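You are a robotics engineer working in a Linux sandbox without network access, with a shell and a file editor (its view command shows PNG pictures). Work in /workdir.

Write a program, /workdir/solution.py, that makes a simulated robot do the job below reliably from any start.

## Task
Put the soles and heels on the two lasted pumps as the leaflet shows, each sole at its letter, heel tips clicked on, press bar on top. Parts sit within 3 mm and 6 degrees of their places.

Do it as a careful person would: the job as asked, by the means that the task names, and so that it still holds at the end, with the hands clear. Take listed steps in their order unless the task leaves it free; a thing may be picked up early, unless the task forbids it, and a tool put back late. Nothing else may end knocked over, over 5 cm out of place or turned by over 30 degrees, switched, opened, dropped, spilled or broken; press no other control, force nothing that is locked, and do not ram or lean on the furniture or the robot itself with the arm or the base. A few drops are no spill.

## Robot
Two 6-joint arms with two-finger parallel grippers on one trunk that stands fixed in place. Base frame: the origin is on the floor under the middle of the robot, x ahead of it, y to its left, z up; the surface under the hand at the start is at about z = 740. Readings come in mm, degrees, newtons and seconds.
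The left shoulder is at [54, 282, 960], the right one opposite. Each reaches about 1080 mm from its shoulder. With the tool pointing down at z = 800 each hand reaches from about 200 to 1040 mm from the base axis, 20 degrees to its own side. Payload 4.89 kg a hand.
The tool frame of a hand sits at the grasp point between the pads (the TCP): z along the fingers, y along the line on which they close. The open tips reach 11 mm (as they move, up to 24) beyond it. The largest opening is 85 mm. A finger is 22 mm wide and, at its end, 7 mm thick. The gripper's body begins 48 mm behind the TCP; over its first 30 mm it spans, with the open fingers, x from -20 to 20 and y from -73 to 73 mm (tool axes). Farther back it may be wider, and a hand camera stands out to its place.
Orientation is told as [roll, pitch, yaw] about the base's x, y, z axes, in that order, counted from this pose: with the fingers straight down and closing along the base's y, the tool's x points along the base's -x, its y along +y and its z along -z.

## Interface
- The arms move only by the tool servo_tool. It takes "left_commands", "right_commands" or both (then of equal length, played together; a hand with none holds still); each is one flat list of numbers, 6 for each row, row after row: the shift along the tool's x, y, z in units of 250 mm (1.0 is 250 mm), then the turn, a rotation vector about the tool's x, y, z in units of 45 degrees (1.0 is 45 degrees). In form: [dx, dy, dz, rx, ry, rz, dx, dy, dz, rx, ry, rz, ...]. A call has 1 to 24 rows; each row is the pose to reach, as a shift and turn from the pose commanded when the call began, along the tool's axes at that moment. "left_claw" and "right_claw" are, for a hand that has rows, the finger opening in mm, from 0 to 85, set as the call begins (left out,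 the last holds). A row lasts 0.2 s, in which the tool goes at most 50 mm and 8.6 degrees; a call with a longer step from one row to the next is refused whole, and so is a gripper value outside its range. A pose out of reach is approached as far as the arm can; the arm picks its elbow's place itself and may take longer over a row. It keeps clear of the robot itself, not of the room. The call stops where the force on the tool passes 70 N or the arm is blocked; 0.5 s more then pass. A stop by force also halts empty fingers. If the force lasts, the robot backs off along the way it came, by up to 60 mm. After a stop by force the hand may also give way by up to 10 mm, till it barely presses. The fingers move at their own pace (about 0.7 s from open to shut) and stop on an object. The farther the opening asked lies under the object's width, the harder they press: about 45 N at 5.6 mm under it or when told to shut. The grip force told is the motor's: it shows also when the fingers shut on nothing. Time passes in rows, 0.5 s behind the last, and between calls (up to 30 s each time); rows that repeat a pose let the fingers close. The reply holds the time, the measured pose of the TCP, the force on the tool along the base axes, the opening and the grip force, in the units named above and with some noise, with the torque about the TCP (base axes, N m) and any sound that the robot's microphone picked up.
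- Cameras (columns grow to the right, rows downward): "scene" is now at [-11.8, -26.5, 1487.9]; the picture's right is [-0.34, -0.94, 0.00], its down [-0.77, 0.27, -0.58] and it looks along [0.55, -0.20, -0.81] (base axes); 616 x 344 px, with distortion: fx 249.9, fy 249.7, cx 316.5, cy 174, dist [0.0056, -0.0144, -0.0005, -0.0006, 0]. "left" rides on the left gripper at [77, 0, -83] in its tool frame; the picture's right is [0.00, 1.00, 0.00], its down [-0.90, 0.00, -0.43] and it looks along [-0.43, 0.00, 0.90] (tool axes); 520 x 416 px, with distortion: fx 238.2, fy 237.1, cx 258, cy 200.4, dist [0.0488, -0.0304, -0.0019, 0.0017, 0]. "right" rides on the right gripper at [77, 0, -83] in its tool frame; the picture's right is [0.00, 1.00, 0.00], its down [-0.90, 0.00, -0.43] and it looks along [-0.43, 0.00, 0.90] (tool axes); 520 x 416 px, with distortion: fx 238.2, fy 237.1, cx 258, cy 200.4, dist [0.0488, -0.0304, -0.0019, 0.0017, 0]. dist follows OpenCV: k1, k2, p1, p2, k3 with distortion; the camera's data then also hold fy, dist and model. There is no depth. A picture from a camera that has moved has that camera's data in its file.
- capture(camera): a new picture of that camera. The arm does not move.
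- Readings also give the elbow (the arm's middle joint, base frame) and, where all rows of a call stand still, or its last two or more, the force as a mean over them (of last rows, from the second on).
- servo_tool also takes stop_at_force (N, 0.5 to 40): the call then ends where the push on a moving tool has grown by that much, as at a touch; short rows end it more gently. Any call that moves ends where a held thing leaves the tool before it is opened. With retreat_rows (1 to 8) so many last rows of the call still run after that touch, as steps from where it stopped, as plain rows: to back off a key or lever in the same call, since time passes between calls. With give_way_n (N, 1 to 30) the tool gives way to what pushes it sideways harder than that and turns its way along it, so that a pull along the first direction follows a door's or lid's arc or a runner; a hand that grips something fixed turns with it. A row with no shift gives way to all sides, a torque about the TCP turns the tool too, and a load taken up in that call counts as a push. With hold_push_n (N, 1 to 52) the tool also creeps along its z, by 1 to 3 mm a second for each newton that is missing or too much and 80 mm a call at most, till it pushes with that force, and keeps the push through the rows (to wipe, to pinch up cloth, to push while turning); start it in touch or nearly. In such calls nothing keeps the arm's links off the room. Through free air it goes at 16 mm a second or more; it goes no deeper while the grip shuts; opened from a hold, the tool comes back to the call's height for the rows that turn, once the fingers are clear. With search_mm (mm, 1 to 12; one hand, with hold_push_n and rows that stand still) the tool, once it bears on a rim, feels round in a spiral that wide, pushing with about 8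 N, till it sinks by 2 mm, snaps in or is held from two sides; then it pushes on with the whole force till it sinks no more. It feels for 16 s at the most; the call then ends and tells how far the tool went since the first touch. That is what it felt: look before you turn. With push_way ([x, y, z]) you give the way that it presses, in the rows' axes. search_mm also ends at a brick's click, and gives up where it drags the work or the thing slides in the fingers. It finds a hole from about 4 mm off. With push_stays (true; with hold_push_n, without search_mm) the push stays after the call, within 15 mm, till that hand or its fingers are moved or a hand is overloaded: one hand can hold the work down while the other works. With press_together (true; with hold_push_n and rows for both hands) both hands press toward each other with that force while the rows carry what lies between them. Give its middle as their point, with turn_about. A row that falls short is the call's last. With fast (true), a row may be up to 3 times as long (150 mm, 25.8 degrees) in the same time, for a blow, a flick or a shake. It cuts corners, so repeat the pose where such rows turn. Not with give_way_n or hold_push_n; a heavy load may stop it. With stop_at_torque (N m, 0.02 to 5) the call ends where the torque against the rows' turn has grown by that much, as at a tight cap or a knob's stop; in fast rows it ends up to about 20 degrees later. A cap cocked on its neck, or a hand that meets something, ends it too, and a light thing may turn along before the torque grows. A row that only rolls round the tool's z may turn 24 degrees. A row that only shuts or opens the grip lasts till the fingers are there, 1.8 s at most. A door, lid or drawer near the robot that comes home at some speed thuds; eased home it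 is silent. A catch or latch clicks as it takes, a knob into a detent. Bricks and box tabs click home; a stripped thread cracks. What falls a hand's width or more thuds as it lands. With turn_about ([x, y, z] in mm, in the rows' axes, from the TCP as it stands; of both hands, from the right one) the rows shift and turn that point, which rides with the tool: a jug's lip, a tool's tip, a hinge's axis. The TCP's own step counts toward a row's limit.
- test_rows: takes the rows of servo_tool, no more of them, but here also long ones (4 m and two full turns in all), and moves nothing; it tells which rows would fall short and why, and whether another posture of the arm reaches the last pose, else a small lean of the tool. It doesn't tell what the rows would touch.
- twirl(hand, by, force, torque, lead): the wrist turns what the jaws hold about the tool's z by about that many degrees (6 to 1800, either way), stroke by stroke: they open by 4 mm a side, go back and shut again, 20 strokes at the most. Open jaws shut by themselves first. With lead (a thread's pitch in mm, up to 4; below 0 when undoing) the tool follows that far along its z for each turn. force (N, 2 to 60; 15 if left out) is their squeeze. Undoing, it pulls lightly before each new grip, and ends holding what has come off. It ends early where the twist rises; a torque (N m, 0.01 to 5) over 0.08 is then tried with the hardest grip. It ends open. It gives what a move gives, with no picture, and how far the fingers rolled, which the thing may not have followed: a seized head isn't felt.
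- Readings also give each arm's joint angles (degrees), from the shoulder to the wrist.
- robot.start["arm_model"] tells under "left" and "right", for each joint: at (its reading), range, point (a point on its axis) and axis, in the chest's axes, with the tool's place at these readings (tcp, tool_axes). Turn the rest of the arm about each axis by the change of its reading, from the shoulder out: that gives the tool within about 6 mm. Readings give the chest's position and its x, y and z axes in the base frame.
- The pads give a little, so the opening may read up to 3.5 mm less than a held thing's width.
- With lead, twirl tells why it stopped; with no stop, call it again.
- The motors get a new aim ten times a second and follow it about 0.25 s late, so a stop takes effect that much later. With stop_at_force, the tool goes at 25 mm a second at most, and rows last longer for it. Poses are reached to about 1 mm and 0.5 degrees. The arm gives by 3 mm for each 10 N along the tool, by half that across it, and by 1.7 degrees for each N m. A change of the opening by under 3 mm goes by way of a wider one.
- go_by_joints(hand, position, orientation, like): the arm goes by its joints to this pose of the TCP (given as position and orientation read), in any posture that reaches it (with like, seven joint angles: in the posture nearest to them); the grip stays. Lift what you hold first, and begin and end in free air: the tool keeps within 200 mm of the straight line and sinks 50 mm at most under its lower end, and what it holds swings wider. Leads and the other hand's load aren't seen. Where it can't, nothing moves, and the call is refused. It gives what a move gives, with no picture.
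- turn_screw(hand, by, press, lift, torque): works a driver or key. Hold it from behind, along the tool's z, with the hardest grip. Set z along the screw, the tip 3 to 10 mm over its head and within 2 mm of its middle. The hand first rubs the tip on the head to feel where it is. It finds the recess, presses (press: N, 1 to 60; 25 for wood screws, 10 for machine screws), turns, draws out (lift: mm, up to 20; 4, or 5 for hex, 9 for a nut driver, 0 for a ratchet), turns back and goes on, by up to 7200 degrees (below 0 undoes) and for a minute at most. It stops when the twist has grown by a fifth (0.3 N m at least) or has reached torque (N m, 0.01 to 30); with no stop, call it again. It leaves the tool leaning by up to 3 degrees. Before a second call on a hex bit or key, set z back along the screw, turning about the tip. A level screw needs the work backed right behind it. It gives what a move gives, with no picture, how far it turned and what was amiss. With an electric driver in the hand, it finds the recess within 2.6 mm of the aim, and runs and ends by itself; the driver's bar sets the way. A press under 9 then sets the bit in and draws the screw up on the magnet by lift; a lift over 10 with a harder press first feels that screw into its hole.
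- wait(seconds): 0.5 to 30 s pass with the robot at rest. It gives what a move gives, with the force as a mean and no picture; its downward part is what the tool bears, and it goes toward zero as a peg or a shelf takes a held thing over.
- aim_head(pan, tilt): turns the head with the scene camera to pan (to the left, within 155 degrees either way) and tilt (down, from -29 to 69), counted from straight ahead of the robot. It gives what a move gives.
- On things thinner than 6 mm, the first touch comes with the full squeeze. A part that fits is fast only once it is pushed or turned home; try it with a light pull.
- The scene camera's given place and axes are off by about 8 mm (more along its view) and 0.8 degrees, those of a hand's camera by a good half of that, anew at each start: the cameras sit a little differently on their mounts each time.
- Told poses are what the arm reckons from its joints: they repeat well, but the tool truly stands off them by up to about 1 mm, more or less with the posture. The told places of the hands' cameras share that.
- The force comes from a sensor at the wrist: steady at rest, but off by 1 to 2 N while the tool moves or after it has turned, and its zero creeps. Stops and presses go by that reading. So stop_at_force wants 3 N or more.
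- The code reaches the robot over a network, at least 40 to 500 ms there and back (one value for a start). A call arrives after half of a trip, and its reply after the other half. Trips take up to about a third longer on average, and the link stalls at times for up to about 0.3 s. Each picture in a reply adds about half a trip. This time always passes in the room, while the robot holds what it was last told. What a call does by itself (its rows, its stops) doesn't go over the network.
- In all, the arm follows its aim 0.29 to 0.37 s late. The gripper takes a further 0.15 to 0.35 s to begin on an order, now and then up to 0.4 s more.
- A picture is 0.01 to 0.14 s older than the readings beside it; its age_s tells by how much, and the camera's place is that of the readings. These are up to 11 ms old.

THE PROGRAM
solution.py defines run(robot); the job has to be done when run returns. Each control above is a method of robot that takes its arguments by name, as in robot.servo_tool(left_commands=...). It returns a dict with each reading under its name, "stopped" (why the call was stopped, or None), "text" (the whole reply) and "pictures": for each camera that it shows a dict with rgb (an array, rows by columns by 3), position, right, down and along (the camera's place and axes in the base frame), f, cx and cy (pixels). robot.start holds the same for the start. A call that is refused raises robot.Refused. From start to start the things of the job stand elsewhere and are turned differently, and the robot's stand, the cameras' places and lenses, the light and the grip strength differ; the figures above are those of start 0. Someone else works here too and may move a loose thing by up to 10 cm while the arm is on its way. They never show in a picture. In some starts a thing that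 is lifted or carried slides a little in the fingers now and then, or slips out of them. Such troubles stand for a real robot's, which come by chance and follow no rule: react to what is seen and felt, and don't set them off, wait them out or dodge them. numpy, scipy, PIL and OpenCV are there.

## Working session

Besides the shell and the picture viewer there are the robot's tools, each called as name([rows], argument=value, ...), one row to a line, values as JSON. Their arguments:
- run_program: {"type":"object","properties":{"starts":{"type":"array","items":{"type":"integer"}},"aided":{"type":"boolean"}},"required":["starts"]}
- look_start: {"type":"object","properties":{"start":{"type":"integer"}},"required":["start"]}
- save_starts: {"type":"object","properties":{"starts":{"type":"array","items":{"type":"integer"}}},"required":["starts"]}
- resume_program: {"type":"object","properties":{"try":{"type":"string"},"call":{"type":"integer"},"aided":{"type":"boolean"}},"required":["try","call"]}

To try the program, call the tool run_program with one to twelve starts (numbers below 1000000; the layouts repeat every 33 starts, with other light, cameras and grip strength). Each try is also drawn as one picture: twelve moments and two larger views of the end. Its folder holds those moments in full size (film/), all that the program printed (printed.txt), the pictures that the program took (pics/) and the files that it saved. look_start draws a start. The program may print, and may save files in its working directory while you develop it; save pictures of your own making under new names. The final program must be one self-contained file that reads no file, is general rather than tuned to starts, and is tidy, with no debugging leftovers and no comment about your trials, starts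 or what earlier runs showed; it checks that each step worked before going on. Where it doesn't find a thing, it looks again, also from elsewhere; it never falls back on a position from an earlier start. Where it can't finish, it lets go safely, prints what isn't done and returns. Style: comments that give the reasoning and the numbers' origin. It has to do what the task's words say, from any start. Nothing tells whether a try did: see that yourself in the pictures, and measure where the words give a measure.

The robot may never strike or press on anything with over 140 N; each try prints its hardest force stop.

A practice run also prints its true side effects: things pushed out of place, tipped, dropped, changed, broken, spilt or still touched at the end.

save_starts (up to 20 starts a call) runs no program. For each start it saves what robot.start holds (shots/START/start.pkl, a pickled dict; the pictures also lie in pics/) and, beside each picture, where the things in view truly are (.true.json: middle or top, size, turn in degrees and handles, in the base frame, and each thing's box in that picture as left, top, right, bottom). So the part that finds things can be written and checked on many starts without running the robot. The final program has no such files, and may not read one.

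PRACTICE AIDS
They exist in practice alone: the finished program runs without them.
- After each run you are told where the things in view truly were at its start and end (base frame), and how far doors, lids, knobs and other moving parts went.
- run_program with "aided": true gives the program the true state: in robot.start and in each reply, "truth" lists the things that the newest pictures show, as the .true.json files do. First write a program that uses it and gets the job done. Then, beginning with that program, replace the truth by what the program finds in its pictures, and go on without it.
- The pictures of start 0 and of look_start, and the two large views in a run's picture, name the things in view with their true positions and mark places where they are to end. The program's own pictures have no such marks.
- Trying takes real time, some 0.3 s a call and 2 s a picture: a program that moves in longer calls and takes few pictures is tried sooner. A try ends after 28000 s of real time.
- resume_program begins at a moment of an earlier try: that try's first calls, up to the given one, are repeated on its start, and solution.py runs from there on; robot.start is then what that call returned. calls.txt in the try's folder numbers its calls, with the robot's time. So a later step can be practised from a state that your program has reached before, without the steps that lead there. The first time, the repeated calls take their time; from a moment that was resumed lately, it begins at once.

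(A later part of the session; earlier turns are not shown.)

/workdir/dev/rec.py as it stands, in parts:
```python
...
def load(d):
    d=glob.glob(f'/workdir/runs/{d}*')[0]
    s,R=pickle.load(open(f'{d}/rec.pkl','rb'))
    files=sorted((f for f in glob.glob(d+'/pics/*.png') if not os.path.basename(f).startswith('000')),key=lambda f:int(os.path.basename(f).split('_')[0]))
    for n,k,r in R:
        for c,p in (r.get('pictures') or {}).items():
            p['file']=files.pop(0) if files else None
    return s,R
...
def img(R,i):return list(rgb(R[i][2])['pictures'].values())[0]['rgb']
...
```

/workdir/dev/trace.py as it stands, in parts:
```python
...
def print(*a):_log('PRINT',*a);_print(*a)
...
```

```bash
cd /workdir && cat src/i_grip.py src/j_handle.py
```

```text
# ------------------------------------------------------------------------------------------------
# Choosing a grip
# ------------------------------------------------------------------------------------------------

def across(kind, x):
    """A site where the pads can take the part: its frame (on the underside, closing along y), width and height."""
    body, y = kind.body, kind.skin[np.abs(kind.skin[:, 0] - x) < 11, 1]
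    slope = np.degrees(np.arctan2(body.bottom(x + 5) - body.bottom(x - 5), 10))
    return (shift(x, (y.min() + y.max()) / 2, body.bottom(x)) @ turn([0, -slope, 0]), np.ptp(y),
            float(body.top(x) - body.bottom(x)))


def lengthwise(kind):
    return flat([kind.centre[0], 0, 0], 90), kind.body.high[0] - kind.body.low[0], kind.body.high[2]


def grip_sites(kind, only_to_move):
    """The sites worth trying, each with a penalty."""
    if kind is SHANK:  # best near its holes, where an error in heading matters least
        sites = [(across(kind, x), 0 if only_to_move else 0.05 * abs(x - 10)) for x in (-8, 10, 28, 50, 75, 100)]
        by_faces = [((frame @ shift(0, 0, STEEL / 2) @ turn([roll, 0, 0]) @ shift(0, 0, -7), STEEL, 14.0), 1)
                    for (frame, _, _), _ in sites for roll in (90, -90)]
        return sites + by_faces * only_to_move
    if kind in SOLES.values():  # where its sides are parallel
        return [(across(kind, x), penalty) for x, penalty in ((5, 3), (50, 0), (66, 1), (140, 4))]
    if kind is BAR:  # it is heavy, and would tip in the fingers
        return [(across(kind, x), abs(x) / 12) for x in (0, -30, 30, -60, 60)]
    if kind in (CORK, PAD):
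        return [(lengthwise(kind), 0), (across(kind, -10), 4)]
    return [(across(kind, 8), 0), (lengthwise(kind), 2.5)]


class Grip:
    """The tool's pose in the part's frame, and what the planner has worked out for it."""

    def __init__(self, kind, tool, width, bite, cost):
        self.kind, self.tool, self.width, self.bite, self.cost = kind, tool, width, bite, cost
        self.hand = self.opening = self.way_in = self.way_out = self.goal = self.drop = None

    def over(self, height):
        """The tool's pose that holds the part so high over its goal."""
        return shift(height * UP) @ self.goal @ self.tool

    def height(self):
        return (self.hand.pose @ inverse(self.tool))[2, 3] - self.goal[2, 3]


def possible_grips(thing, only_to_move):
    """The tool may lean about the line on which it closes; for a mere move also a little across it."""
    grips, enough = [], 5.5 if thing.kind is SHANK else 4  # a thin part pops out of the very tips
    for (frame, width, height), penalty in grip_sites(thing.kind, only_to_move):
        if (thing.pose @ frame)[2, 2] < -0.3 and only_to_move:
            frame = frame @ turn([180, 0, 0], np.array([0, 0, height / 2]))
        for roll, pitch in itertools.product((0, -12, 12, -24, 24, -34, 34) if only_to_move else (0,), range(-70, 71, 10)):
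            lean = turn([roll, 0, 0]) @ turn([0, pitch, 0])
            slant = angle((thing.pose @ frame @ lean)[:3, 2], UP)
            if slant > 68:
                continue
            corner = 11 * np.clip(pitch / 25, -1, 1)  # a leaning pad grips with its lower corner
            rise = (11 - abs(corner)) * abs(np.sin(np.radians(pitch))) - width / 2 * abs(np.tan(np.radians(roll)))
            for bite, flip in itertools.product({2.4, 3.3, 4.4, 5.5, 7, max(height - 1.5, 3.3)}, (0, 180)):
                tool = (frame @ shift(0, 0, height - bite + rise) @ lean @ shift(-corner, 0, finger_reach(width))
                        @ DOWN @ turn([0, 0, flip]))
                shallow = 1.5 * max(enough - bite, 0) + 0.25 * max(height - 1.5 - bite, 0) + 0.1 * max(bite - height, 0)
                cost = penalty + shallow + 0.06 * abs(pitch) + 0.2 * abs(roll) + 0.02 * slant
                grips.append(Grip(thing.kind, tool, width, bite, cost))
    return sorted(grips, key=lambda grip: grip.cost)


def along(pose, offsets, spacing=10):
    """The pose carried through these offsets, in small steps."""
    corners = np.vstack([np.zeros(3), offsets])
    return np.array([shift(point) @ pose for a, b in zip(corners, corners[1:])
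                     for point in np.linspace(a, b, int(np.linalg.norm(b - a) / spacing) + 2)[1:]])


class Planner(Lookout):
    def ways_out(self, thing):
        """Ways to lift the part, with costs: straight up, or first aside from under a shoe or a ledge."""
        skin = thinned(thing.kind.skin, 80)
        near_jig = self.jig.distance(apply(inverse(self.jig_pose) @ thing.pose, skin)).min() < 70
        top = UP * (max(BENCH + SEAT + RISE - thing.low[2], 50) if near_jig else 50)
        ways = []
        for reach in (0, 20, 45, 80, 120):
            for aside, rise in itertools.product(circle(0, 0, reach, 16 if reach else 1), (8, 18)):
                way = [rise * UP, np.r_[aside, rise], np.r_[aside, 0] + top]
                room = self.room(along(thing.pose, way), skin, thing)
                # It may brush along what it leans on at first.
                ways.append((reach / 30 + 1.5 * max(-room[:2].min(), 0) + 1.5 * max(3 - room[2:].min(), 0), way))
        return [way for way in sorted(ways, key=lambda way: way[0])[:12] if way[0] < 14]

    def check_pick(self, grip, thing, ways_out):
        """Fill in the opening and the ways in and out. Gives the cost of their tightness."""
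        def body_room(poses, opening):
            return min(self.room(poses, body_points(opening)).min(), self.arm_room(grip.hand, poses).min() + 3)

        pose, choices = thing.pose @ grip.tool, []
        for play, way in itertools.product((8, 5, 3), (45 * UP, -45 * pose[:3, 2])):
            opening = min(grip.width + 2 * play, 85)
            poses = np.vstack([pose[None], along(pose, [3 * UP, way])])
            fingers = self.room(poses, finger_points(opening), thing)
            if fingers[0] > 0.3 and fingers[1:].min() > 1 and (body := body_room(poses, opening)) > 3:
                cost = 1.5 * max(3 - fingers[1:].min(), 0) + 0.3 * max(9 - body, 0) + 12 / play - 1.5
                choices.append((cost, opening, way))
                if cost < 0.9:
                    break
        if choices:
            cost, grip.opening, grip.way_in = min(choices, key=lambda choice: choice[0])
            gripper = np.vstack([finger_points(grip.width)[::2], body_points(grip.width)])
            for further, grip.way_out in ways_out:
                poses = along(pose, grip.way_out, 15)
                if self.arm_room(grip.hand, poses).min() > 0 and self.room(poses, gripper, thing).min() > 2:
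                    return cost + further
        return np.inf

    def check_place(self, grip, step):
        """Fill in the goal, and how far over it the fingers have to let go. Gives the cost."""
        camera = grip.tool @ MOUNT
        guide = np.array([0.0, 0.0, 0.0]) if step.kind is not BAR else grip.tool[:3, 3] * [1, 0, 0]
        seen = apply(inverse(camera), guide)
        cost = (0.15 * max(angle(camera[:3, 3] - guide, UP) - 45, 0)  # the camera has to see it in the fingers
                + 10 * max(abs(seen[1] / seen[2] + 0.1) - 0.5, 0))
        heights = np.array([0, 1, 2, 3, 4, 5, 6, 7, 8, 10, 12, 15, 25, 35, step.entry + 25])
        for place in step.places:
            goal = self.jig_pose @ place
            poses = np.array([shift(0, 0, height) @ goal @ grip.tool for height in heights])
            arm = self.arm_room(grip.hand, np.vstack([poses[[0, -1]], [poses[0] @ turn(tip) for tip in 4 * np.r_[np.eye(3), -np.eye(3)]]])).min()
            if arm < 0:
                continue
            fingers = self.room(poses, np.vstack([finger_points(grip.width), finger_points(grip.width + 8)]))
            grip.drop = heights[np.argmax(fingers > -0.4)]
            body = self.room(poses[heights >= grip.drop], body_points(grip.width + 8)).min()
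            if grip.drop <= 10 and fingers[heights >= grip.drop + 3].min() > 1.5 and body > 4:
                grip.goal = goal
                return cost + (0.5 if step.pinned else 1.2) * grip.drop + 0.2 * max(10 - body, 0)
        return np.inf

    def best_grip(self, thing, step=None, hands=None, limit=30.0):
        """The cheapest grip that takes the part to its place or, with no step, just off its spot."""
        best, grips = None, possible_grips(thing, step is None)
        ways_out = self.ways_out(thing)
        if not grips or not ways_out:
            return None
        poses, widths = thing.pose @ np.array([grip.tool for grip in grips]), np.array([grip.width for grip in grips])
        for hand in hands or self.hands:
            roomy = self.arm_room(hand, poses) > 0
            for width in set(widths):
                for points, least in ((body_points(width)[::3], 3), (finger_points(width + 6), 0.3)):
                    some = roomy & (widths == width)
                    roomy[some] = self.room(poses[some], points, thing) > least
            for grip in map(copy.copy, itertools.compress(grips, roomy)):
                if grip.cost + ways_out[0][0] >= limit:
                    break
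                grip.hand = hand
                grip.cost += 3 * sum(old.kind is grip.kind and old.hand is hand and grip.bite <= old.bite
                                     and max(gap(old.tool, grip.tool)) < 12
                                     for old in self.failed_grips)
                if step:
                    grip.cost += self.check_place(grip, step)
                if grip.cost + ways_out[0][0] < limit:
                    grip.cost += self.check_pick(grip, thing, ways_out)
                    if grip.cost < limit:
                        best, limit = grip, grip.cost - 0.2
        return best

    def free_spot(self, grip):
        """A pose on the open bench, within the right hand's easy reach, to lay the part down in."""
        kind, hand = grip.kind, grip.hand
        lying = turn([0, 20.5 if kind is SHANK else 11 if kind in SOLES.values() else 0, 0])
        spots = np.mgrid[320:600:20, -520:260:20, 0:1].reshape(3, -1).T + [0, 0, BENCH]
        spots = spots[self.arm_room(self.hands[0], np.array([shift(spot + 30 * UP) @ DOWN for spot in spots])) > 30]
        spots = spots[np.linalg.norm((spots - self.hands[0].base)[:, :2], axis=1) < 780]
        gripper = np.vstack([finger_points(grip.width + 10), body_points(grip.width + 10)])
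        for roll in (0, 12, -12, 24, -24, 36, -36, 90, -90):  # less than flat where the grip allows no more
            choices = []
            for heading in range(0, 360, 20):
                pose = turn([0, 0, heading]) @ lying @ turn([roll, 0, 0])
                pose[:3, 3] = -np.r_[apply(pose, kind.centre)[:2], apply(pose, kind.skin)[:, 2].min()]
                fall = max(0.3 - apply(pose @ grip.tool, gripper)[:, 2].min(), 0)
                if fall > 12:
                    break
                poses = np.array([shift(spot + fall * UP) @ pose for spot in spots])
                poses = poses[self.arm_room(hand, poses @ grip.tool) > 15]
                poses = poses[self.arm_room(hand, shift(50 * UP) @ poses @ grip.tool) > 15]
                if not len(poses):
                    continue
                points = np.vstack([kind.skin, kind.face, apply(grip.tool, gripper[::4])])
                points = points[apply(pose, points)[:, 2] < 55]
                around = self.open_bench(apply_each(poses, points)[..., :2]).min(1)
                merit = np.minimum(around, 40) - 0.03 * np.linalg.norm(poses[:, :3, 3] - hand.pose[:3, 3], axis=1)
                choices.append((merit.max(), around[merit.argmax()], poses[merit.argmax()]))
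            if choices:
                _, around, pose = max(choices, key=lambda choice: choice[0])
                if around > 6:
                    return pose
        raise Setback("no free spot for the " + kind.name)

    def open_bench(self, points):
        """How far points lie from anything that stands on the bench, as seen from above."""
        corner, taken = np.array([0, -1000]), np.ones((1000, 550), np.uint8)
        for thing in self.things:
            cv2.fillConvexPoly(taken, cv2.convexHull(np.int32((apply(thing.pose, thing.kind.skin)[:, :2] - corner) / 2)), 0)
        taken[:, :125] = 0  # the bench's front edge is at x = 195; stay 55 mm behind it
        return 2 * sample(cv2.distanceTransform(taken, cv2.DIST_L2, 5), (points - corner) / 2)


# ------------------------------------------------------------------------------------------------
# Taking, holding and laying down a part
# ------------------------------------------------------------------------------------------------

class Handler(Planner):
    def confirm(self, hand, thing):
        new = self.look_closely(hand, thing)
        self.things.remove(thing)
        if new is None:
            self.phantoms.append(thing)
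            self.look_around(thing.centre)
            raise Setback("the %s is not where it was seen" % thing.kind.name)
        self.things.append(new)
        return new

    def neighbour(self, thing, points, reach):
        """The loose part, other than this one, that is nearest to the points, if it is within reach."""
        others = [(other.distance(points).min(), other) for other in self.things
                  if other.kind in STOCK and not other.fitted and other is not thing]
        return min(others + [(reach, None)], key=lambda other: other[0])[1]

    def plan(self, thing, step):
        """A grip that puts the part on or, if there is no good one, a grip to move it to open bench."""
        grip = step and self.best_grip(thing, step)
        if not grip or grip.cost > 10:
            grip = self.best_grip(thing, limit=grip.cost - 7 if grip else 40) or grip
        return grip

    def take(self, thing, step, depth=0):
        """Take the part, or else what is in its way. Gives the grip; it has a goal if it is for the step.

        The hand that will take it looks at it first, since the two arms' errors differ.
        """
        face = apply(thing.pose, thing.kind.face)
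        blocker = self.neighbour(thing, np.vstack([face + height * UP for height in (2, 4, 6)]), 0)
        looked = []
        while not blocker or depth > 1:
            grip = self.plan(thing, step)
            hand = grip.hand if grip else self.nearer_hand(apply(thing.pose, thing.kind.skin), 200)
            if hand not in looked:
                thing = self.confirm(hand, thing)
                looked.append(hand)
            elif grip:
                self.pick(thing, grip)
                return grip
            else:
                blocker = self.neighbour(thing, apply(thing.pose, thing.kind.skin), 35)
                if not blocker or depth > 1:
                    raise Setback("the fingers can't get at the " + thing.kind.name)
        return self.take(blocker, None, depth + 1)

    def pick(self, thing, grip):
        hand, pose, name = grip.hand, thing.pose @ grip.tool, thing.kind.name
        above = shift(grip.way_in) @ pose
        self.use(hand)
        self.move(hand, above, grip.opening)
        if not any(max(gap(thing.pose, doubted)) < 3 for doubted in self.doubted):
            picture = hand.look()
            seen, share = fit(thing.guise, thing.pose, [picture], spread=(0.5, 0.5, 0.5, 1, 1, 1))
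            if share < 0.3 or gap(seen, thing.pose, thing.kind.centre)[0] > 2.5:
                self.doubted.append(thing.pose)  # if a new look finds it there again, this view is just poor
                raise Setback("the %s seems to have been moved" % name)
        self.failed_grips.append(grip)
        if not hand.feel(shift(grip.way_in / 6) @ pose, 6, 4, -grip.way_in):
            hand.feel(pose, 6, 1.5, -grip.way_in)
        if gap(hand.pose, pose)[0] > 2.5:
            hand.play(hand.line(above))
            raise Setback("the fingers met something over the " + name)
        hand.events.clear()
        hand.set_claw(grip.width - 10)
        if not -4.5 < hand.opening - grip.width < 3 or hand.noticed("left the tool"):
            hand.set_claw(grip.opening)
            hand.play(hand.line(above))
            raise Setback("the fingers did not close on the %s as they should" % name)
        self.things.remove(thing)
        hand.grip = grip
        hand.play([*along(hand.pose, grip.way_out[:1], 4), *along(hand.pose, grip.way_out, 15)[1:]])
        self.sight(grip)
        self.failed_grips.pop()

    @staticmethod
    def lost(grip):
        return grip.hand.opening < grip.width - 6 or grip.hand.noticed("left the tool")

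    def sight(self, grip):
        """See how the part sits in the fingers. Says whether it has slid by more than a trifle.

        One picture hardly tells the distance, so the part is taken to have moved as little as explains it.
        """
        if self.lost(grip):
            raise Setback("the %s slipped out" % grip.kind.name)
        picture, tips = grip.hand.look(), UP * finger_reach(grip.width)
        best = -1, None
        for slide, pitch in itertools.product((0, -4, 4, -9, 9), (0, -10, 10, -22, 22)):
            guess = shift(slide, 0, 0) @ turn([0, pitch, 0], tips) @ inverse(grip.tool)
            pose, share = fit(grip.kind, picture.tool @ guess, [picture], (6, 4, 2.5, 1.5, 1.5),
                              (0.35, 0.35, 0.8, 2, 2, 2), pivot=apply(grip.tool, tips))
            best = max(best, (share - 0.12 * bool(slide or pitch), pose), key=lambda trial: trial[0])
            if best[0] > 0.65:
                break
        if best[0] < 0.35:
            raise Setback("the %s is not to be made out in the fingers" % grip.kind.name)
        before, grip.tool = grip.tool, inverse(best[1]) @ picture.tool
        distance, degrees = gap(inverse(before), inverse(grip.tool))
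        return distance > 2 or degrees > 4

    @staticmethod
    def let_go(grip):
        hand = grip.hand
        hand.set_claw(max(grip.width, hand.opening) + 8)
        hand.grip = None
        hand.play([shift(height * UP) @ hand.pose for height in (2, 6, 14, 30, 45)])

    def lay_down(self, grip):
        grip.goal = self.free_spot(grip)
        self.move(grip.hand, grip.over(30))
        if not grip.hand.feel(grip.over(6), 5, 4):
            grip.hand.feel(grip.over(0), 5)
        self.let_go(grip)
        self.things.append(Thing(grip.kind, grip.goal))

    def free_hands(self):
        """Lay down what a hand still holds, and look for what it has lost."""
        for hand in self.hands:
            if hand.grip and not self.lost(hand.grip):
                self.lay_down(hand.grip)
            if hand.grip:
                point, hand.grip = apply(hand.pose @ inverse(hand.grip.tool), hand.grip.kind.centre), None
                hand.set_claw(hand.claw)  # the loss may still be about to stop a call
                hand.play(hand.line(shift(30 * UP) @ hand.pose, 10))
                self.look_around(point)
```

```bash
cd /workdir && cat src/k_job.py dev/trace.py dev/sum.py dev/lg.sh dev/rec.py dev/ed.py
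```

```text
# ------------------------------------------------------------------------------------------------
# The job
# ------------------------------------------------------------------------------------------------

class Cobbler(Handler):
    def line_up(self, grip, step, height):
        """Hold the part over its place, as it now sits in the fingers."""
        for _ in range(3):
            grip.hand.play(grip.hand.line(grip.over(height), 20) + [grip.over(height)])
            if not self.sight(grip):
                return
            if self.check_place(grip, step) > 15:
                raise Setback("the %s has slid too far in the fingers" % grip.kind.name)

    def lower(self, grip, step):
        """Bring the part down over its pins or into its pocket. Says whether it got there."""
        hand = grip.hand

        def sink(height, force, stride, guided=True):
            goal = shift((height - grip.height()) * UP) @ hand.pose if guided else grip.over(height)
            hand.feel(goal, force, stride)
            return grip.height() < max(height + 1.2, grip.drop + 2.5) or hand.noticed("snap", "click", "left the tool")

        hand.play(hand.line(grip.over(max(step.entry, grip.drop) + 4), 4))
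        if not step.pinned:
            return sink(grip.drop - 1, 4, 1, False) or grip.height() < grip.drop + 5
        entered = sink(max(step.entry - 8, -2), 6, 1.2, False)
        if entered and step.entry > 12 and not self.lost(grip):
            if self.sight(grip):  # a thin part that misses the pins just tips in the fingers
                return False
            entered = sink(grip.drop + 3, 8, 2.5) and sink(grip.drop - 3, 5, 1.2)
        if not entered:
            hand.push(7, search_mm=3)
        return entered or sink(grip.drop - 3, 6, 1.5)

    def put_on(self, grip, step):
        hand = grip.hand
        self.move(hand, grip.over(step.entry + 30))
        self.sight(grip)
        for _ in range(3):
            self.line_up(grip, step, max(step.entry, grip.drop) + 10)
            if self.lower(grip, step):
                break
            hand.play(hand.line(shift((step.entry + 12 - grip.height()) * UP) @ hand.pose, 5))
        else:
            raise Setback("the %s doesn't go on" % step.kind.name)
        if step.kind is TIP and not hand.noticed("snap", "click") and not self.lost(grip):
            hand.push(14)  # it would slide in the fingers at a little over 20 N
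        self.let_go(grip)
        step.goal, step.hand, step.thing = grip.goal, hand, Thing(step.kind, grip.goal)
        step.thing.fitted = True
        self.things.append(step.thing)

    def reach_down(self, step, frame, opening):
        """Bring the open fingers over a site on the work. Gives the pose with their tips on it."""
        hand = step.hand
        poses = [step.goal @ frame @ shift(UP * finger_reach(opening)) @ DOWN @ turn([0, 0, flip]) for flip in (0, 180)]
        pose = max(poses, key=lambda pose: min(self.arm_room(hand, pose[None])[0],
                                               self.room(pose[None], body_points(opening))[0], 10))
        self.use(hand)
        self.move(hand, shift((step.entry + 25) * UP) @ pose, opening)
        return pose

    def square_up(self, step):
        """Centre a part that may rest on the rim of its recess: each finger in turn pushes it, just over the rim."""
        kind, hand = step.kind, step.hand
        sites = ([across(kind, -10), lengthwise(kind)] if not step.pinned
                 else [across(kind, 105 if kind is SHANK else 140)])
        for frame, width, _ in sites:
            way = (step.goal @ frame)[:3, 1]
            aside = np.clip(((step.thing.pose - step.goal) @ frame)[:3, 3] @ way, -4, 4)
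            tips = frame @ shift(0, aside, 0.6 + RECESS * (kind not in SOLES.values()))
            pose = self.reach_down(step, tips, width + 11)
            above, play = hand.pose, (hand.opening - width) / 2
            if not (hand.feel(shift(7 * UP) @ pose, 5, 4) or hand.feel(pose, 5)):
                for offset in (play - aside, -play - aside, -aside):
                    goal = shift(offset * way) @ pose
                    hand.feel(goal, 8, way=(goal - hand.pose)[:3, 3])
            hand.play(hand.line(shift(UP * (above - pose)[2, 3]) @ hand.pose, 10))

    def press(self, step, force):
        """Press the part down with the fingertips, which stand on both sides of the pins."""
        kind, hand = step.kind, step.hand
        top = shift(UP * kind.slabs[-1].top(np.zeros(1)))
        pose = self.reach_down(step, top, 0 if kind in (BAR, TIP) else 14)
        above = hand.pose
        if not hand.feel(shift(5 * UP) @ pose, 5, 3):
            hand.feel(shift(-2 * UP) @ pose, 5)
        hand.push(force)
        hand.play(hand.line(above, 15))

    def inspect(self, step):
        """Measure the part. Gives its pose in its place's frame."""
        new = self.look_closely(step.hand, step.thing)
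        self.things.remove(step.thing)
        step.thing = new
        if new is None:
            self.look_around(apply(step.goal, step.kind.centre))
            raise Setback("the %s is not at its place" % step.kind.name)
        new.fitted = True
        self.things.append(new)
        return inverse(step.goal) @ new.pose

    def settle(self, step):
        """See that the part sits right, and help it if it doesn't."""
        kind, hand = step.kind, step.hand
        for force in (25, 45, None):
            off = self.inspect(step)
            distance, degrees = gap(off, np.eye(4), kind.centre)
            aside = np.linalg.norm((apply(off, kind.skin) - kind.skin)[:, :2], axis=1).max()
            high = (apply(off, kind.centre) - kind.centre)[2] > 1.3 or degrees > 3.5
            loose = kind is TIP and not hand.noticed("snap", "click")
            if force is None or distance > 9 or degrees > 20:
                break
            if kind in (SHANK, CORK, PAD) and (aside > 1.5 or high) or kind in SOLES.values() and aside > 2.5:
                self.square_up(step)
            elif loose or high:
                self.press(step, force if kind is TIP else 12)
            else:
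                break
        if distance > 3 or degrees > 6 or loose:
            if step.pinned or distance > 9 or degrees > 20:  # it has to be taken off again
                step.thing.fitted, step.thing = False, None
            raise Setback("it has not clicked on" if loose else "it is %.1f mm and %.1f degrees off" % (distance, degrees))

    def locate(self, step):
        """The loose part for this step. Of twins, the one that lies more to the shoe's side."""
        if not self.loose(step.kind):
            self.survey()
        if not self.loose(step.kind):
            raise Setback("no %s is to be seen" % step.kind.name)
        return max(self.loose(step.kind), key=lambda thing: step.side * thing.centre[1])

    def do(self, step):
        for _ in range(10):
            try:
                self.free_hands()
                if not step.thing:
                    grip = self.take(self.locate(step), step)
                    if grip.goal is None:
                        continue
                    self.put_on(grip, step)
                self.settle(step)
                return True
            except Setback as trouble:
                print("%s: %s" % (step.name, trouble))
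        return False

    def work(self):
        steps = leaflet()
        self.find_jig()
        self.survey()
        for step in steps:
            if step.kind is PAD:  # its pocket is in the outsole, which has some play on the pins
                sole = next(thing for thing in self.things if thing.kind is SOLES[step.side])
                lying = inverse(self.jig_pose) @ sole.pose
                pocket = apply(lying, np.r_[POCKET * [1, step.side], RISE + LEATHER])
                step.places = [flat([*pocket[:2], RISE + LEATHER], heading_of(lying))]
            if not self.do(step):
                break
        for hand in self.hands:
            self.use(hand)


def run(robot):
    Cobbler(robot).work()

# ---- dev wrapper: log and record ----
import pickle as _pk, time as _tm, traceback as _tb
_LOG=[];_REC=[]
def _f(v,n=1):return '('+' '.join(f'{x:.{n}f}' for x in np.ravel(v))+')'
def _p(T):return _f(T[:3,3])+_f(rotation_vector(T))
def _t(t):return f'{t.kind.name} {t.merit:.2f}{_f(t.centre,0)}h{heading_of(t.pose):.0f} t{angle(t.pose[:3,2],UP):.0f}' if t else 'None'
def _log(*a):_LOG.append(f'{len(_REC)} '+' '.join(str(x) for x in a))
_print=print
def print(*a):_log('PRINT',*a);_print(*a)
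def _g(g):
    if not g:return 'None'
    return f"{g.hand.name[0]} c{g.cost:.1f} tip{_f(apply(g.tool,[0,0,finger_reach(g.width)]))} z{_f(g.tool[:3,2],2)} x{_f(g.tool[:3,0],1)} w{g.width:.0f}/{g.opening:.0f} drop {g.drop} out{_f(g.way_out[1],0)}"
def _wrap(cls,name,after=None,before=None):
    f=getattr(cls,name,None)
    if f is None:return
    def g(*a,**k):
        m=before(*a,**k) if before else None
        r=f(*a,**k)
        if after:after(r,m,*a,**k)
        return r
    setattr(cls,name,g)
_W=[]
def _tr(k,T):
    c=apply(T,k.centre+([0,0,12.5] if k is BAR else 0));ts=[t for t in (_REC[-1][2].get('truth') or []) if t['name']==k.name]
    if not ts:return ''
    t=min(ts,key=lambda t:np.linalg.norm(t['centre']-c))
    if np.linalg.norm(t['centre']-c)>60:return ''
    return 'true'+_f(t['centre']-c)+'y%.0f t%s'%((t['yaw']+(0 if k is BAR else 90)-heading_of(T)+180)%360-180,t.get('tilt'))
def _play(r,m,h,poses,claw=None,**o):
    if not(o or r or (claw is not None and len(poses)==1 and claw<85)):return
    W=_W[0];x=''
    if h.grip and h.grip.goal is not None:g=h.grip;x='part'+_p(inverse(g.goal)@h.pose@inverse(g.tool))
    _log('   play',h.name[0],len(poses),'claw %.0f'%claw if claw is not None else '',*[f'{k[:9]}={v}' for k,v in o.items() if k!='push_way'],'STOP '+r[:60] if r else '','off'+_f(h.pose[:3,3]-poses[-1][:3,3]),'F'+_f(h.force),'w',h.opening,x,*[f'{k}={v}' for k,v in h.reply.items() if 'sound' in k or 'heard' in k])
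_wrap(Hand,'play',_play)
_wrap(Cobbler,'__init__',lambda r,m,W,*a:_W.insert(0,W))
_wrap(Cobbler,'find_jig',lambda r,m,W:_log('jig',_p(W.jig_pose),*[_p(h.mount_error)+_f(h.offset) for h in W.hands]))
_wrap(Cobbler,'survey',lambda r,m,W:_log('survey',' | '.join(_t(t) for t in W.things if not t.fitted and t.kind.name!='clutter')))
_wrap(Cobbler,'look_around',lambda r,m,W,*a,**k:_log('around',' | '.join(_t(t) for t in W.things if t not in m)),lambda W,*a,**k:list(W.things))
_wrap(Cobbler,'do',None,lambda W,s:_log('STEP',s.name,round(_tm.process_time())))
_wrap(Cobbler,'look_closely',lambda r,m,W,h,t,**k:None if t.fitted else _log(' close',h.name[0],_t(r),_tr(r.kind,r.pose) if r else ''))
_wrap(Cobbler,'pick',None,lambda W,t,g:_log(' pick',_g(g)))
_wrap(Cobbler,'free_spot',lambda r,m,*a:_log(' spot',_p(r)))
_fit=fit;_last=[0,0]
def fit(*a,**k):
    r=_fit(*a,**k);_last[0]=max(_last[0],r[1]);_last[1]+=1;return r
def _s0(W,g):_last[:]=[0,0];return g.tool
_wrap(Cobbler,'sight',lambda r,m,W,g:_log('  sight %.2f/%d'%tuple(_last),_p(m@inverse(g.tool)),'SLID' if r else '',_tr(g.kind,g.hand.pose@inverse(g.tool))),_s0)
_wrap(Cobbler,'inspect',lambda r,m,W,s,*a:_log(' inspect',_p(shift(-s.kind.centre)@r@shift(s.kind.centre)),round(s.thing.merit,2),_tr(s.kind,s.goal)))
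for _n in('square_up','press','lay_down'):_wrap(Cobbler,_n,None,lambda W,*a,_n=_n:_log(' '+_n.upper()))
class _Spy:
    def __init__(s,r):s._r=r
    def __getattr__(s,n):
        f=getattr(s._r,n)
        if n in('start','Refused'):return f
        def g(**k):
            r=f(**k);c=dict(r)
            if c.get('pictures'):c['pictures']={a:dict(b,rgb=None) for a,b in c['pictures'].items()}
            _REC.append((n,k,c));return r
        return g
_run=run
def run(robot):
    try:_run(_Spy(robot))
    except Exception:
        _LOG.append(_tb.format_exc());raise
    finally:
        open('log.txt','w').write('\n'.join(_LOG)+'\n')
        if 'replay' not in type(robot).__dict__:_pk.dump((robot.start,_REC),open('rec.pkl','wb'))
"""sum.py runprefix : only the noteworthy log lines"""
import sys,glob,re
for d in sorted(glob.glob(f'/workdir/runs/{sys.argv[1]}*')):
    L=open(d+'/log.txt').read().split('\n');out=[];step='';last=None
    for i,l in enumerate(L):
        w=l.split()
        if len(w)<2:continue
        if w[1]=='STEP':step=' '.join(w[2:-1]).replace(' on pump','').split(' ',1)[1];continue
        if w[1] in('PRINT','SQUARE_UP','PRESS','LAY_DOWN') or 'SLID' in l or 'hold_push' in l or not w[0].isdigit():
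            t=re.sub(r'\s+',' ',l)
            if w[1]=='PRINT':t=w[0]+' '+t.split(': ',1)[-1][:60]
            if 'hold_push' in l:t=w[0]+(' SEARCH' if 'search' in l else ' PUSH')
            if 'SLID' in l:t=w[0]+' SLID'
            key=(step,t.split(' ',1)[-1])
            if key==last:out[-1]+='+'
            else:out.append((f'[{step}] ' if not last or last[0]!=step else '')+t)
            last=key
    print(d.split('/')[-1],'last:',step,'|','; '.join(out)[-1500:])
#!/bin/bash
# lg.sh run from to : log lines by call number
awk -v a=$2 -v b=$3 '$1>=a && $1<=b' /workdir/runs/$1/log.txt | sed 's/stopped in row \([0-9]*\) ([a-z]* hand): the force on the tool changed*/r\1/; s/  */ /g' | cut -c1-${4:-170}
import sys,pickle,glob,os,numpy as np,cv2
from PIL import Image
def load(d):
    d=glob.glob(f'/workdir/runs/{d}*')[0]
    s,R=pickle.load(open(f'{d}/rec.pkl','rb'))
    files=sorted((f for f in glob.glob(d+'/pics/*.png') if not os.path.basename(f).startswith('000')),key=lambda f:int(os.path.basename(f).split('_')[0]))
    for n,k,r in R:
        for c,p in (r.get('pictures') or {}).items():
            p['file']=files.pop(0) if files else None
    return s,R
def rgb(r):
    for p in (r.get('pictures') or {}).values():
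        if p.get('rgb') is None:p['rgb']=np.array(Image.open(p['file']).convert('RGB'))
    return r
def img(R,i):return list(rgb(R[i][2])['pictures'].values())[0]['rgb']
if __name__=='__main__':
    s,R=load(sys.argv[1])
    for i in range(int(sys.argv[2]),min(int(sys.argv[3]),len(R))):
        n,k,r=R[i]
        print(i+1,n,{a:(len(b)//6,np.round(np.array(b[-6:])*([250]*3+[45]*3),1).tolist()) if 'commands' in a else b for a,b in k.items()})
        if len(sys.argv)>4:print('   ',' | '.join(l for l in r['text'].split('\n') if not l.startswith(('left_','chest','head','truth','t:'))if sys.argv[4]=='r')or' | '.join(l for l in r['text'].split('\n') if not l.startswith(('right_','chest','head','truth','t:'))))
def sub(p,*pairs):
    p='/workdir/'+p;s=open(p).read()
    for a,b in zip(pairs[::2],pairs[1::2]):
        assert a in s,(p,a)
        s=s.replace(a,b)
    open(p,'w').write(s)
def between(p,a,b,new):
    p='/workdir/'+p;s=open(p).read();i=s.index(a);j=s.index(b,i+1) if b else len(s)
    open(p,'w').write(s[:i]+new+s[j:])
```

```bash
cd /workdir && dev/lg.sh 017_start47 325 420 200 | grep -v "play" ; echo ----; dev/lg.sh 017_start47 596 660 210
```

```text
326 inspect (-0.2 -0.2 -0.9)(-0.5 -0.1 -0.2) 0.92 true(-0.2 0.0 0.7)y0 t0
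326 STEP grip pad on pump L 95
330 close r grip pad 0.94(738 128 756)h-4 t2 true(-0.0 0.1 0.5)y-0 t0
330 pick r c1.1 tip(0.0 0.0 1.7) z(0.00 0.00 -1.00) x(-0.0 -1.0 0.0) w46/62 drop 0.0 out(0 0 8)
337 sight 0.77/1 (0.1 0.4 1.4)(-2.1 -1.9 0.2) true(-0.2 -0.2 0.6)y0 t2
339 sight 0.94/1 (0.1 0.0 0.0)(-0.4 -0.5 -0.3) true(0.2 -0.2 0.6)y0 t1
341 sight 0.78/1 (0.0 0.0 -0.1)(0.0 -0.2 -0.1) true(-0.3 0.5 0.9)y-0 t1
350 inspect (0.2 0.0 0.3)(-0.1 -0.1 0.4) 0.81 true(-0.4 0.4 0.3)y0 t0
350 STEP grip pad on pump R 98
354 close r grip pad 0.91(822 -446 755)h-0 t2 true(-0.3 0.1 0.5)y0 t0
354 pick r c5.8 tip(-10.0 -0.2 1.7) z(0.00 0.00 -1.00) x(-1.0 0.0 0.0) w40/56 drop 0.0 out(0 0 8)
361 sight 0.91/1 (0.5 -0.1 1.9)(-0.9 -0.7 0.3) true(0.0 0.7 0.5)y0 t2
363 sight 0.70/1 (0.1 -0.0 0.0)(-0.3 0.4 0.2) true(-0.1 0.1 0.7)y1 t1
365 sight 0.87/1 (0.0 -0.0 -0.1)(-0.4 -0.1 0.3) true(-0.6 0.2 0.4)y0 t1
374 inspect (0.2 0.5 0.3)(0.2 -0.1 0.4) 0.8 true(-0.4 2.1 2.1)y5 t3
374 STEP heel block on pump L 100
378 close r heel block 0.90(472 232 754)h17 t1 true(-0.1 0.6 -0.5)y1 t0
378 pick r c0.0 tip(8.0 0.0 1.5) z(0.00 0.00 -1.00) x(-1.0 0.0 0.0) w51/67 drop 0.0 out(0 0 8)
385 sight 0.72/1 (-0.0 -0.1 -0.4)(0.7 0.8 0.1) true(-0.0 -0.1 0.4)y-1 t0
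387 sight 0.76/1 (0.1 -0.0 -0.1)(-0.2 -0.1 -0.1) true(-0.7 -0.2 0.2)y0 t0
389 sight 0.76/1 (0.1 -0.0 -0.1)(0.0 -0.1 -0.1) true(-0.4 0.4 -0.3)y-0 t1
392 sight 0.78/1 (0.0 0.0 -0.1)(-0.0 0.0 -0.1) true(-0.4 0.2 0.2)y-0 t0
401 inspect (-0.1 0.3 0.2)(-0.1 0.1 0.2) 0.81 true(-1.1 0.4 -0.0)y0 t0
401 STEP heel block on pump R 102
405 close r heel block 0.87(671 -618 748)h90 t0 true(-0.6 -0.0 -0.1)y-0 t0
405 pick r c3.2 tip(-0.4 0.0 8.6) z(-0.64 0.00 -0.77) x(-0.8 0.0 0.6) w51/67 drop 0.0 out(0 0 8)
412 sight 0.94/1 (0.1 -0.1 -0.3)(0.1 -1.0 -0.1) true(0.1 0.0 0.2)y-0 t0
414 sight 0.97/1 (0.2 -0.0 -0.1)(0.1 -0.2 0.1) true(-0.1 0.2 1.0)y-0 t1
416 sight 0.95/1 (0.1 -0.0 -0.1)(-0.2 -0.4 0.0) true(-0.4 0.5 1.3)y-0 t1
419 sight 0.96/1 (0.0 -0.0 -0.1)(-0.0 -0.1 -0.0) true(-0.6 0.1 0.9)y0 t2
----
599 play r 10 stop_at_f=6 off(0.5 -0.0 0.3) F(-0.2 -0.9 -0.3) w 40.5 
600 play r 6 stop_at_f=6 off(-0.0 0.1 -0.3) F(-0.2 0.5 -0.5) w 40.5 
601 play r 1 claw 14 off(0.2 -0.1 0.1) F(0.4 0.4 -1.0) w 24.0 
603 sight 0.93/1 (-0.0 -0.2 -0.3)(0.2 -0.1 -0.2) true(0.3 -0.2 1.3)y-0 t0
606 sight 0.90/1 (-0.0 -0.0 -0.0)(-0.6 0.6 0.1) true(-0.2 -0.3 1.7)y-0 t1
608 sight 0.83/1 (0.0 -0.0 -0.1)(0.5 -0.5 0.1) true(-1.0 -0.0 -1.3)y-0 t0
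610 play r 10 stop_at_f=6 off(0.2 -0.4 0.7) F(0.0 0.5 -4.7) w 24.0 part(-0.5 -0.3 19.2)(-0.2 0.1 0.2)
611 sight 0.89/1 (0.0 0.0 -0.2)(0.3 -0.0 -0.0) true(-2.0 -0.1 -1.8)y-0 t1
612 play r 7 stop_at_f=8 off(-0.7 0.1 0.5) F(-0.2 -0.5 -1.9) w 24.0 part(-0.4 0.4 3.5)(0.1 0.2 0.2)
613 play r 6 stop_at_f=5 STOP r4 off(0.0 0.0 6.5) F(-0.4 0.5 -1.4) w 24.0 part(-0.4 0.4 3.5)(0.2 0.2 0.2)
614 play r 4 hold_push=7 search_mm=3 STOP stopped in row 4 (right hand): it sank and bears again, or i off(1.3 2.3 0.3) F(-0.4 -0.1 -1.3) w 24.0 part(1.9 -0.5 3.8)(0.9 0.2 0.5)
615 play r 5 stop_at_f=6 STOP r4 off(0.0 -0.1 6.8) F(-0.6 0.4 -1.9) w 24.0 part(1.8 -0.5 3.8)(0.9 0.2 0.5)
618 sight 0.87/1 (0.0 0.0 -0.0)(-0.0 0.2 -0.3) true(-0.8 0.1 -2.4)y0 t1
620 play r 10 stop_at_f=6 off(0.2 -0.3 0.1) F(0.0 0.5 -4.6) w 24.0 part(-0.3 -0.3 18.6)(-0.1 -0.0 0.2)
621 sight 0.88/1 (0.0 0.0 -0.2)(0.3 -0.0 0.0) true(-1.0 -0.2 -1.1)y-0 t1
622 play r 7 stop_at_f=8 off(-0.1 0.2 0.7) F(-0.7 0.4 -2.5) w 24.0 part(-0.2 -0.1 3.7)(0.2 0.1 0.2)
623 play r 6 stop_at_f=5 STOP r4 off(0.1 0.0 6.3) F(-0.4 0.4 -3.4) w 24.0 part(-0.2 -0.2 3.3)(0.3 0.1 0.2)
624 play r 4 hold_push=7 search_mm=3 STOP stopped in row 4 (right hand): it sank and bears again, or i off(-1.5 0.1 0.0) F(2.2 0.2 -4.6) w 24.0 part(0.3 1.1 3.3)(-0.1 -0.7 0.1)
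625 play r 5 stop_at_f=6 STOP r4 off(0.3 0.0 6.2) F(-0.2 0.3 -2.0) w 24.0 part(0.4 0.8 3.2)(-0.2 -0.8 0.2)
628 sight 0.88/1 (-0.0 0.0 -0.1)(-0.1 0.9 -0.0) true(-0.7 -0.6 -1.8)y-0 t2
630 play r 10 stop_at_f=6 off(0.3 0.2 -0.1) F(-0.9 0.4 -4.0) w 24.0 part(0.1 -0.3 18.4)(0.0 0.0 0.2)
631 sight 0.88/1 (-0.0 0.0 -0.2)(0.1 0.3 0.0) true(-1.0 -0.7 -1.0)y-0 t1
632 play r 7 stop_at_f=8 off(0.1 0.1 0.3) F(-0.3 -0.8 -3.7) w 24.0 part(0.2 -0.4 3.3)(0.1 0.3 0.1)
633 play r 6 stop_at_f=5 STOP r5 off(0.0 0.0 6.2) F(-0.3 0.2 -1.6) w 24.0 part(0.2 -0.4 3.2)(0.1 0.3 0.1)
634 play r 4 hold_push=7 search_mm=3 STOP stopped in row 4 (right hand): it sank and bears again, or i off(0.5 1.9 0.0) F(0.0 1.0 -1.9) w 24.0 part(2.1 -0.4 3.2)(1.0 0.3 -0.3)
635 play r 5 stop_at_f=6 STOP r5 off(0.1 0.0 6.2) F(0.1 -0.1 -1.9) w 24.0 part(2.1 -0.5 3.2)(1.0 0.3 -0.3)
636 PRINT press bar: the press bar doesn't go on
636 LAY_DOWN
636 spot (440.0 -160.0 740.0)(0.0 0.0 80.0)
638 play r 6 stop_at_f=5 off(-0.0 -0.0 -0.1) F(0.0 0.3 -4.2) w 24.0 part(-0.0 -0.0 5.9)(-0.1 0.0 -0.0)
639 play r 4 stop_at_f=5 STOP r4 off(0.3 0.2 1.6) F(-0.7 0.2 -3.1) w 24.0 part(0.3 -0.3 1.6)(-0.1 -0.1 -0.0)
640 play r 1 claw 32 off(0.1 0.1 0.1) F(-0.1 0.6 -0.1) w 31.7 part(0.4 -0.4 1.7)(-0.1 -0.1 -0.0)
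646 close r press bar 0.87(440 -161 744)h80 t0 true(0.1 0.7 1.4)y-0 t0
646 pick r c0.0 tip(0.0 0.0 1.5) z(0.00 0.00 -1.00) x(-1.0 0.0 0.0) w24/40 drop 0.0 out(0 0 8)
648 PRINT press bar: the press bar seems to have been moved
653 close r press bar 0.93(469 -203 744)h80 t0 true(-0.5 0.4 1.7)y-0 t0
653 pick r c0.0 tip(0.0 0.0 1.5) z(0.00 0.00 -1.00) x(-1.0 0.0 0.0) w24/40 drop 0.0 out(0 0 8)
656 play r 10 stop_at_f=6 off(1.1 0.2 -0.4) F(-0.6 0.0 -0.1) w 40.5 
657 play r 5 stop_at_f=6 off(-0.0 0.3 -0.3) F(0.0 0.3 0.3) w 40.5 
658 play r 1 claw 14 off(0.0 0.0 0.0) F(0.2 -0.1 1.3) w 24.0 
660 sight 0.92/1 (0.1 -0.2 0.5)(-0.1 0.5 0.1) true(-0.8 -0.1 1.2)y-0 t0
```

```bash
cd /workdir && dev/lg.sh 017_start47 362 374 210; cat > dev/x2.py <<'E'
import sys;sys.path.insert(0,'dev')
from rec import *
s,R=load('017_start47')
ims=[]
for i in range(360,376):
    n,k,r=R[i]
    ts=[(np.round(t['centre'],1).tolist(),t['yaw'],t.get('tilt')) for t in (r.get('truth') or []) if t['name']=='grip pad']
    print(i+1,n,ts)
    if r.get('pictures'):ims.append(img(R,i))
Image.fromarray(np.vstack([np.hstack(ims[1:3]),np.hstack(ims[3:5])])).save('/tmp/a.png')
E
OMP_NUM_THREADS=1 python3 dev/x2.py
```

```text
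363 sight 0.70/1 (0.1 -0.0 0.0)(-0.3 0.4 0.2) true(-0.1 0.1 0.7)y1 t1
365 sight 0.87/1 (0.0 -0.0 -0.1)(-0.4 -0.1 0.3) true(-0.6 0.2 0.4)y0 t1
367 play r 9 stop_at_f=4 STOP r9 off(-0.0 0.2 3.9) F(-0.6 0.4 0.4) w 40.7 part(0.0 -0.0 3.0)(-0.3 -0.2 -0.4)
368 play r 1 claw 49 off(0.0 0.0 0.0) F(0.1 0.0 -0.4) w 48.4 part(0.0 -0.0 3.0)(-0.3 -0.2 -0.4)
374 inspect (0.2 0.5 0.3)(0.2 -0.1 0.4) 0.8 true(-0.4 2.1 2.1)y5 t3
374 STEP heel block on pump L 100
361 capture [([750.0, -108.0, 876.0], -90.0, 0), ([822.0, -446.0, 807.0], -90.0, 2)]
362 servo_tool [([750.0, -108.0, 876.0], -90.0, 0), ([750.0, -233.0, 909.0], -89.0, 1)]
363 capture [([750.0, -108.0, 876.0], -90.0, 0), ([750.0, -233.0, 910.0], -89.0, 1)]
364 servo_tool [([750.0, -108.0, 876.0], -90.0, 0), ([750.0, -233.0, 888.0], -90.0, 1)]
365 capture [([750.0, -108.0, 876.0], -90.0, 0), ([750.0, -233.0, 888.0], -90.0, 1)]
366 servo_tool [([750.0, -108.0, 876.0], -90.0, 0), ([750.0, -231.0, 883.0], -84.0, 2)]
367 servo_tool [([750.0, -108.0, 876.0], -90.0, 0), ([750.0, -231.0, 878.0], -85.0, 2)]
368 servo_tool [([750.0, -108.0, 876.0], -90.0, 0), ([750.0, -231.0, 878.0], -85.0, 3)]
369 servo_tool [([750.0, -108.0, 876.0], -90.0, 0), ([750.0, -231.0, 878.0], -85.0, 3)]
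370 servo_tool [([750.0, -108.0, 876.0], -90.0, 0), ([750.0, -231.0, 878.0], -85.0, 3)]
371 servo_tool [([750.0, -108.0, 876.0], -90.0, 0), ([750.0, -231.0, 878.0], -85.0, 3)]
372 capture [([750.0, -108.0, 876.0], -90.0, 0), ([750.0, -231.0, 878.0], -85.0, 3)]
373 servo_tool [([750.0, -108.0, 876.0], -90.0, 0), ([750.0, -231.0, 878.0], -85.0, 3)]
374 capture [([750.0, -108.0, 876.0], -90.0, 0), ([750.0, -231.0, 878.0], -85.0, 3)]
375 servo_tool [([750.0, -108.0, 876.0], -90.0, 0), ([750.0, -231.0, 878.0], -85.0, 3)]
376 capture [([750.0, -108.0, 876.0], -90.0, 0), ([750.0, -231.0, 878.0], -85.0, 3)]
```

View /tmp/a.png

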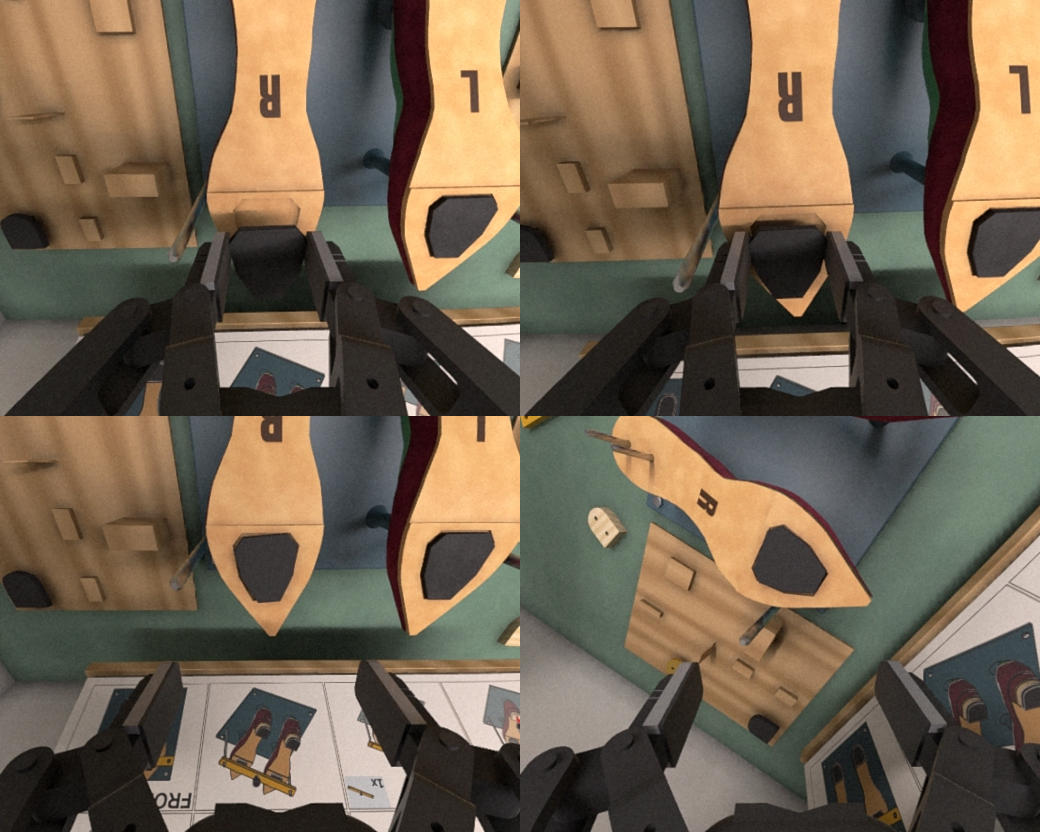

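```bash
cd /workdir && cat dev/replay.py dev/ev.py dev/viz.py
```

```text
"""Replay a run with its own solution.py; collects events (name, call index, args...) for offline study."""
import sys,glob,types,pickle,os,copy,numpy as np
sys.path.insert(0,'/workdir/dev')
import rec
class Done(BaseException):pass
class Rep:
    replay=True
    class Refused(Exception):pass
    def __init__(s,d,stop=None):
        s.start,s.R=rec.load(d);s.i=0;s.stop=stop or len(s.R)
    def __getattr__(s,n):
        def f(**k):
            if s.i>=s.stop:raise Done()
            m,_,r=s.R[s.i];assert m==n,(s.i,m,n);s.i+=1
            return rec.rgb(r)
        return f
def replay(d,stop=None,hook=None,src=None):
    path=src or glob.glob(f'/workdir/runs/{d}*')[0]+'/solution.py'
    M=types.ModuleType('solrun');sys.modules['solrun']=M;exec(compile(open(path).read(),path,'exec'),M.__dict__)
    robot=Rep(d,stop)
    if hook:hook(M)
    os.chdir('/tmp')
    try:M.run(robot)
    except Done:pass
    os.chdir('/workdir')
    return M,M._W[0],robot
"""events(run): replay and pickle the inputs of every first fit of sight / inspect / close look (plain data)."""
from replay import *
def events(d):
    fn=f'/workdir/dev/ev_{d}.pkl'
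    if not os.path.exists(fn):
        EV=[]
        def hook(M):
            look=M.Hand.look
            def lk(h):
                p=look(h);p.n=len(M._REC);p.hp=h.pose;return p
            M.Hand.look=lk
            f=M.fit
            def fit(kind,pose,pics,*a,**k):
                r=f(kind,pose,pics,*a,**k)
                who=sys._getframe(1).f_code.co_name
                EV.append(dict(n=len(M._REC),who=who,kind=kind.name,pose=pose,res=r,pics=[(p.n,p.hand.name,p.hp,p.opening) for p in pics]))
                return r
            M.fit=fit
        M,W,rb=replay(d,None,hook)
        pickle.dump((EV,W.jig_pose,{h.name:(h.mount_error,h.offset,h.greens) for h in W.hands}),open(fn,'wb'))
    import sol
    EV,jig,H=pickle.load(open(fn,'rb'));rb=Rep(d)
    hands={}
    for n,(m,o,g) in H.items():
        h=hands[n]=sol.Hand(rb,n);h.mount_error,h.offset,h.greens=m,o,g
    def pics(e):
        out=[]
        for n,name,hp,op in e['pics']:
            h=hands[name];h.pose,h.opening=hp,op
            p=sol.Picture(rec.rgb(rb.R[n-1][2])['pictures'][name],h);p.truth=rb.R[n-1][2].get('truth');out.append(p)
        return out
    K={k.name:k for k in sol.STOCK}
    EV=[e for e in EV if e['kind'] in K]
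    for e in EV:e['kind']=K[e['kind']]
    return EV,pics,jig
import cv2,numpy as np
from sol import *
def overlay(pic,items,scale=3,box=None,gain=1.0,reach=None,size=None):
    """items: list of (edges,pose,colour)"""
    pts=[(pic.project(apply(T,e[:,0])),c) for e,T,c in items]
    if box is None:
        a=np.vstack([p for p,_ in pts]);box=np.r_[a.min(0)-12,a.max(0)+12]
    box=np.array(box,float)
    if size:
        c=(box[:2]+box[2:])/2;scale=min(size[0]/(box[2]-box[0]),size[1]/(box[3]-box[1]));box=np.r_[c-np.array(size)/scale/2,c+np.array(size)/scale/2]
    M=np.array([[scale,0,-box[0]*scale],[0,scale,-box[1]*scale]])
    im=cv2.warpAffine(np.ascontiguousarray(pic.rgb[...,::-1]),M,size or (int((box[2]-box[0])*scale),int((box[3]-box[1])*scale)),flags=cv2.INTER_CUBIC)
    im=np.clip(im*float(gain),0,255).astype(np.uint8)
    for (e,T,c),(p,_) in zip(items,pts):
        if reach:
            f=pic.find_edges(e,T,reach);p=pic.project(apply(T,f[0]))
        for q in (p-box[:2])*scale:
            if np.abs(q).max()<5000:cv2.circle(im,(int(q[0]*16),int(q[1]*16)),14,c,-1,cv2.LINE_AA,4)
    return im
def sheet(ims,cols,name='a.png'):
    h=max(i.shape[0] for i in ims);w=max(i.shape[1] for i in ims);rows=-(-len(ims)//cols)
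    out=np.zeros((rows*h,cols*w,3),np.uint8)
    for k,i in enumerate(ims):out[k//cols*h:k//cols*h+i.shape[0],k%cols*w:k%cols*w+i.shape[1]]=i
    cv2.imwrite('/workdir/dev/'+name,out)
def label(im,text,y=14,c=(255,255,255)):
    cv2.putText(im,text,(3,y),0,0.45,(0,0,0),3,cv2.LINE_AA);cv2.putText(im,text,(3,y),0,0.45,c,1,cv2.LINE_AA);return im
```

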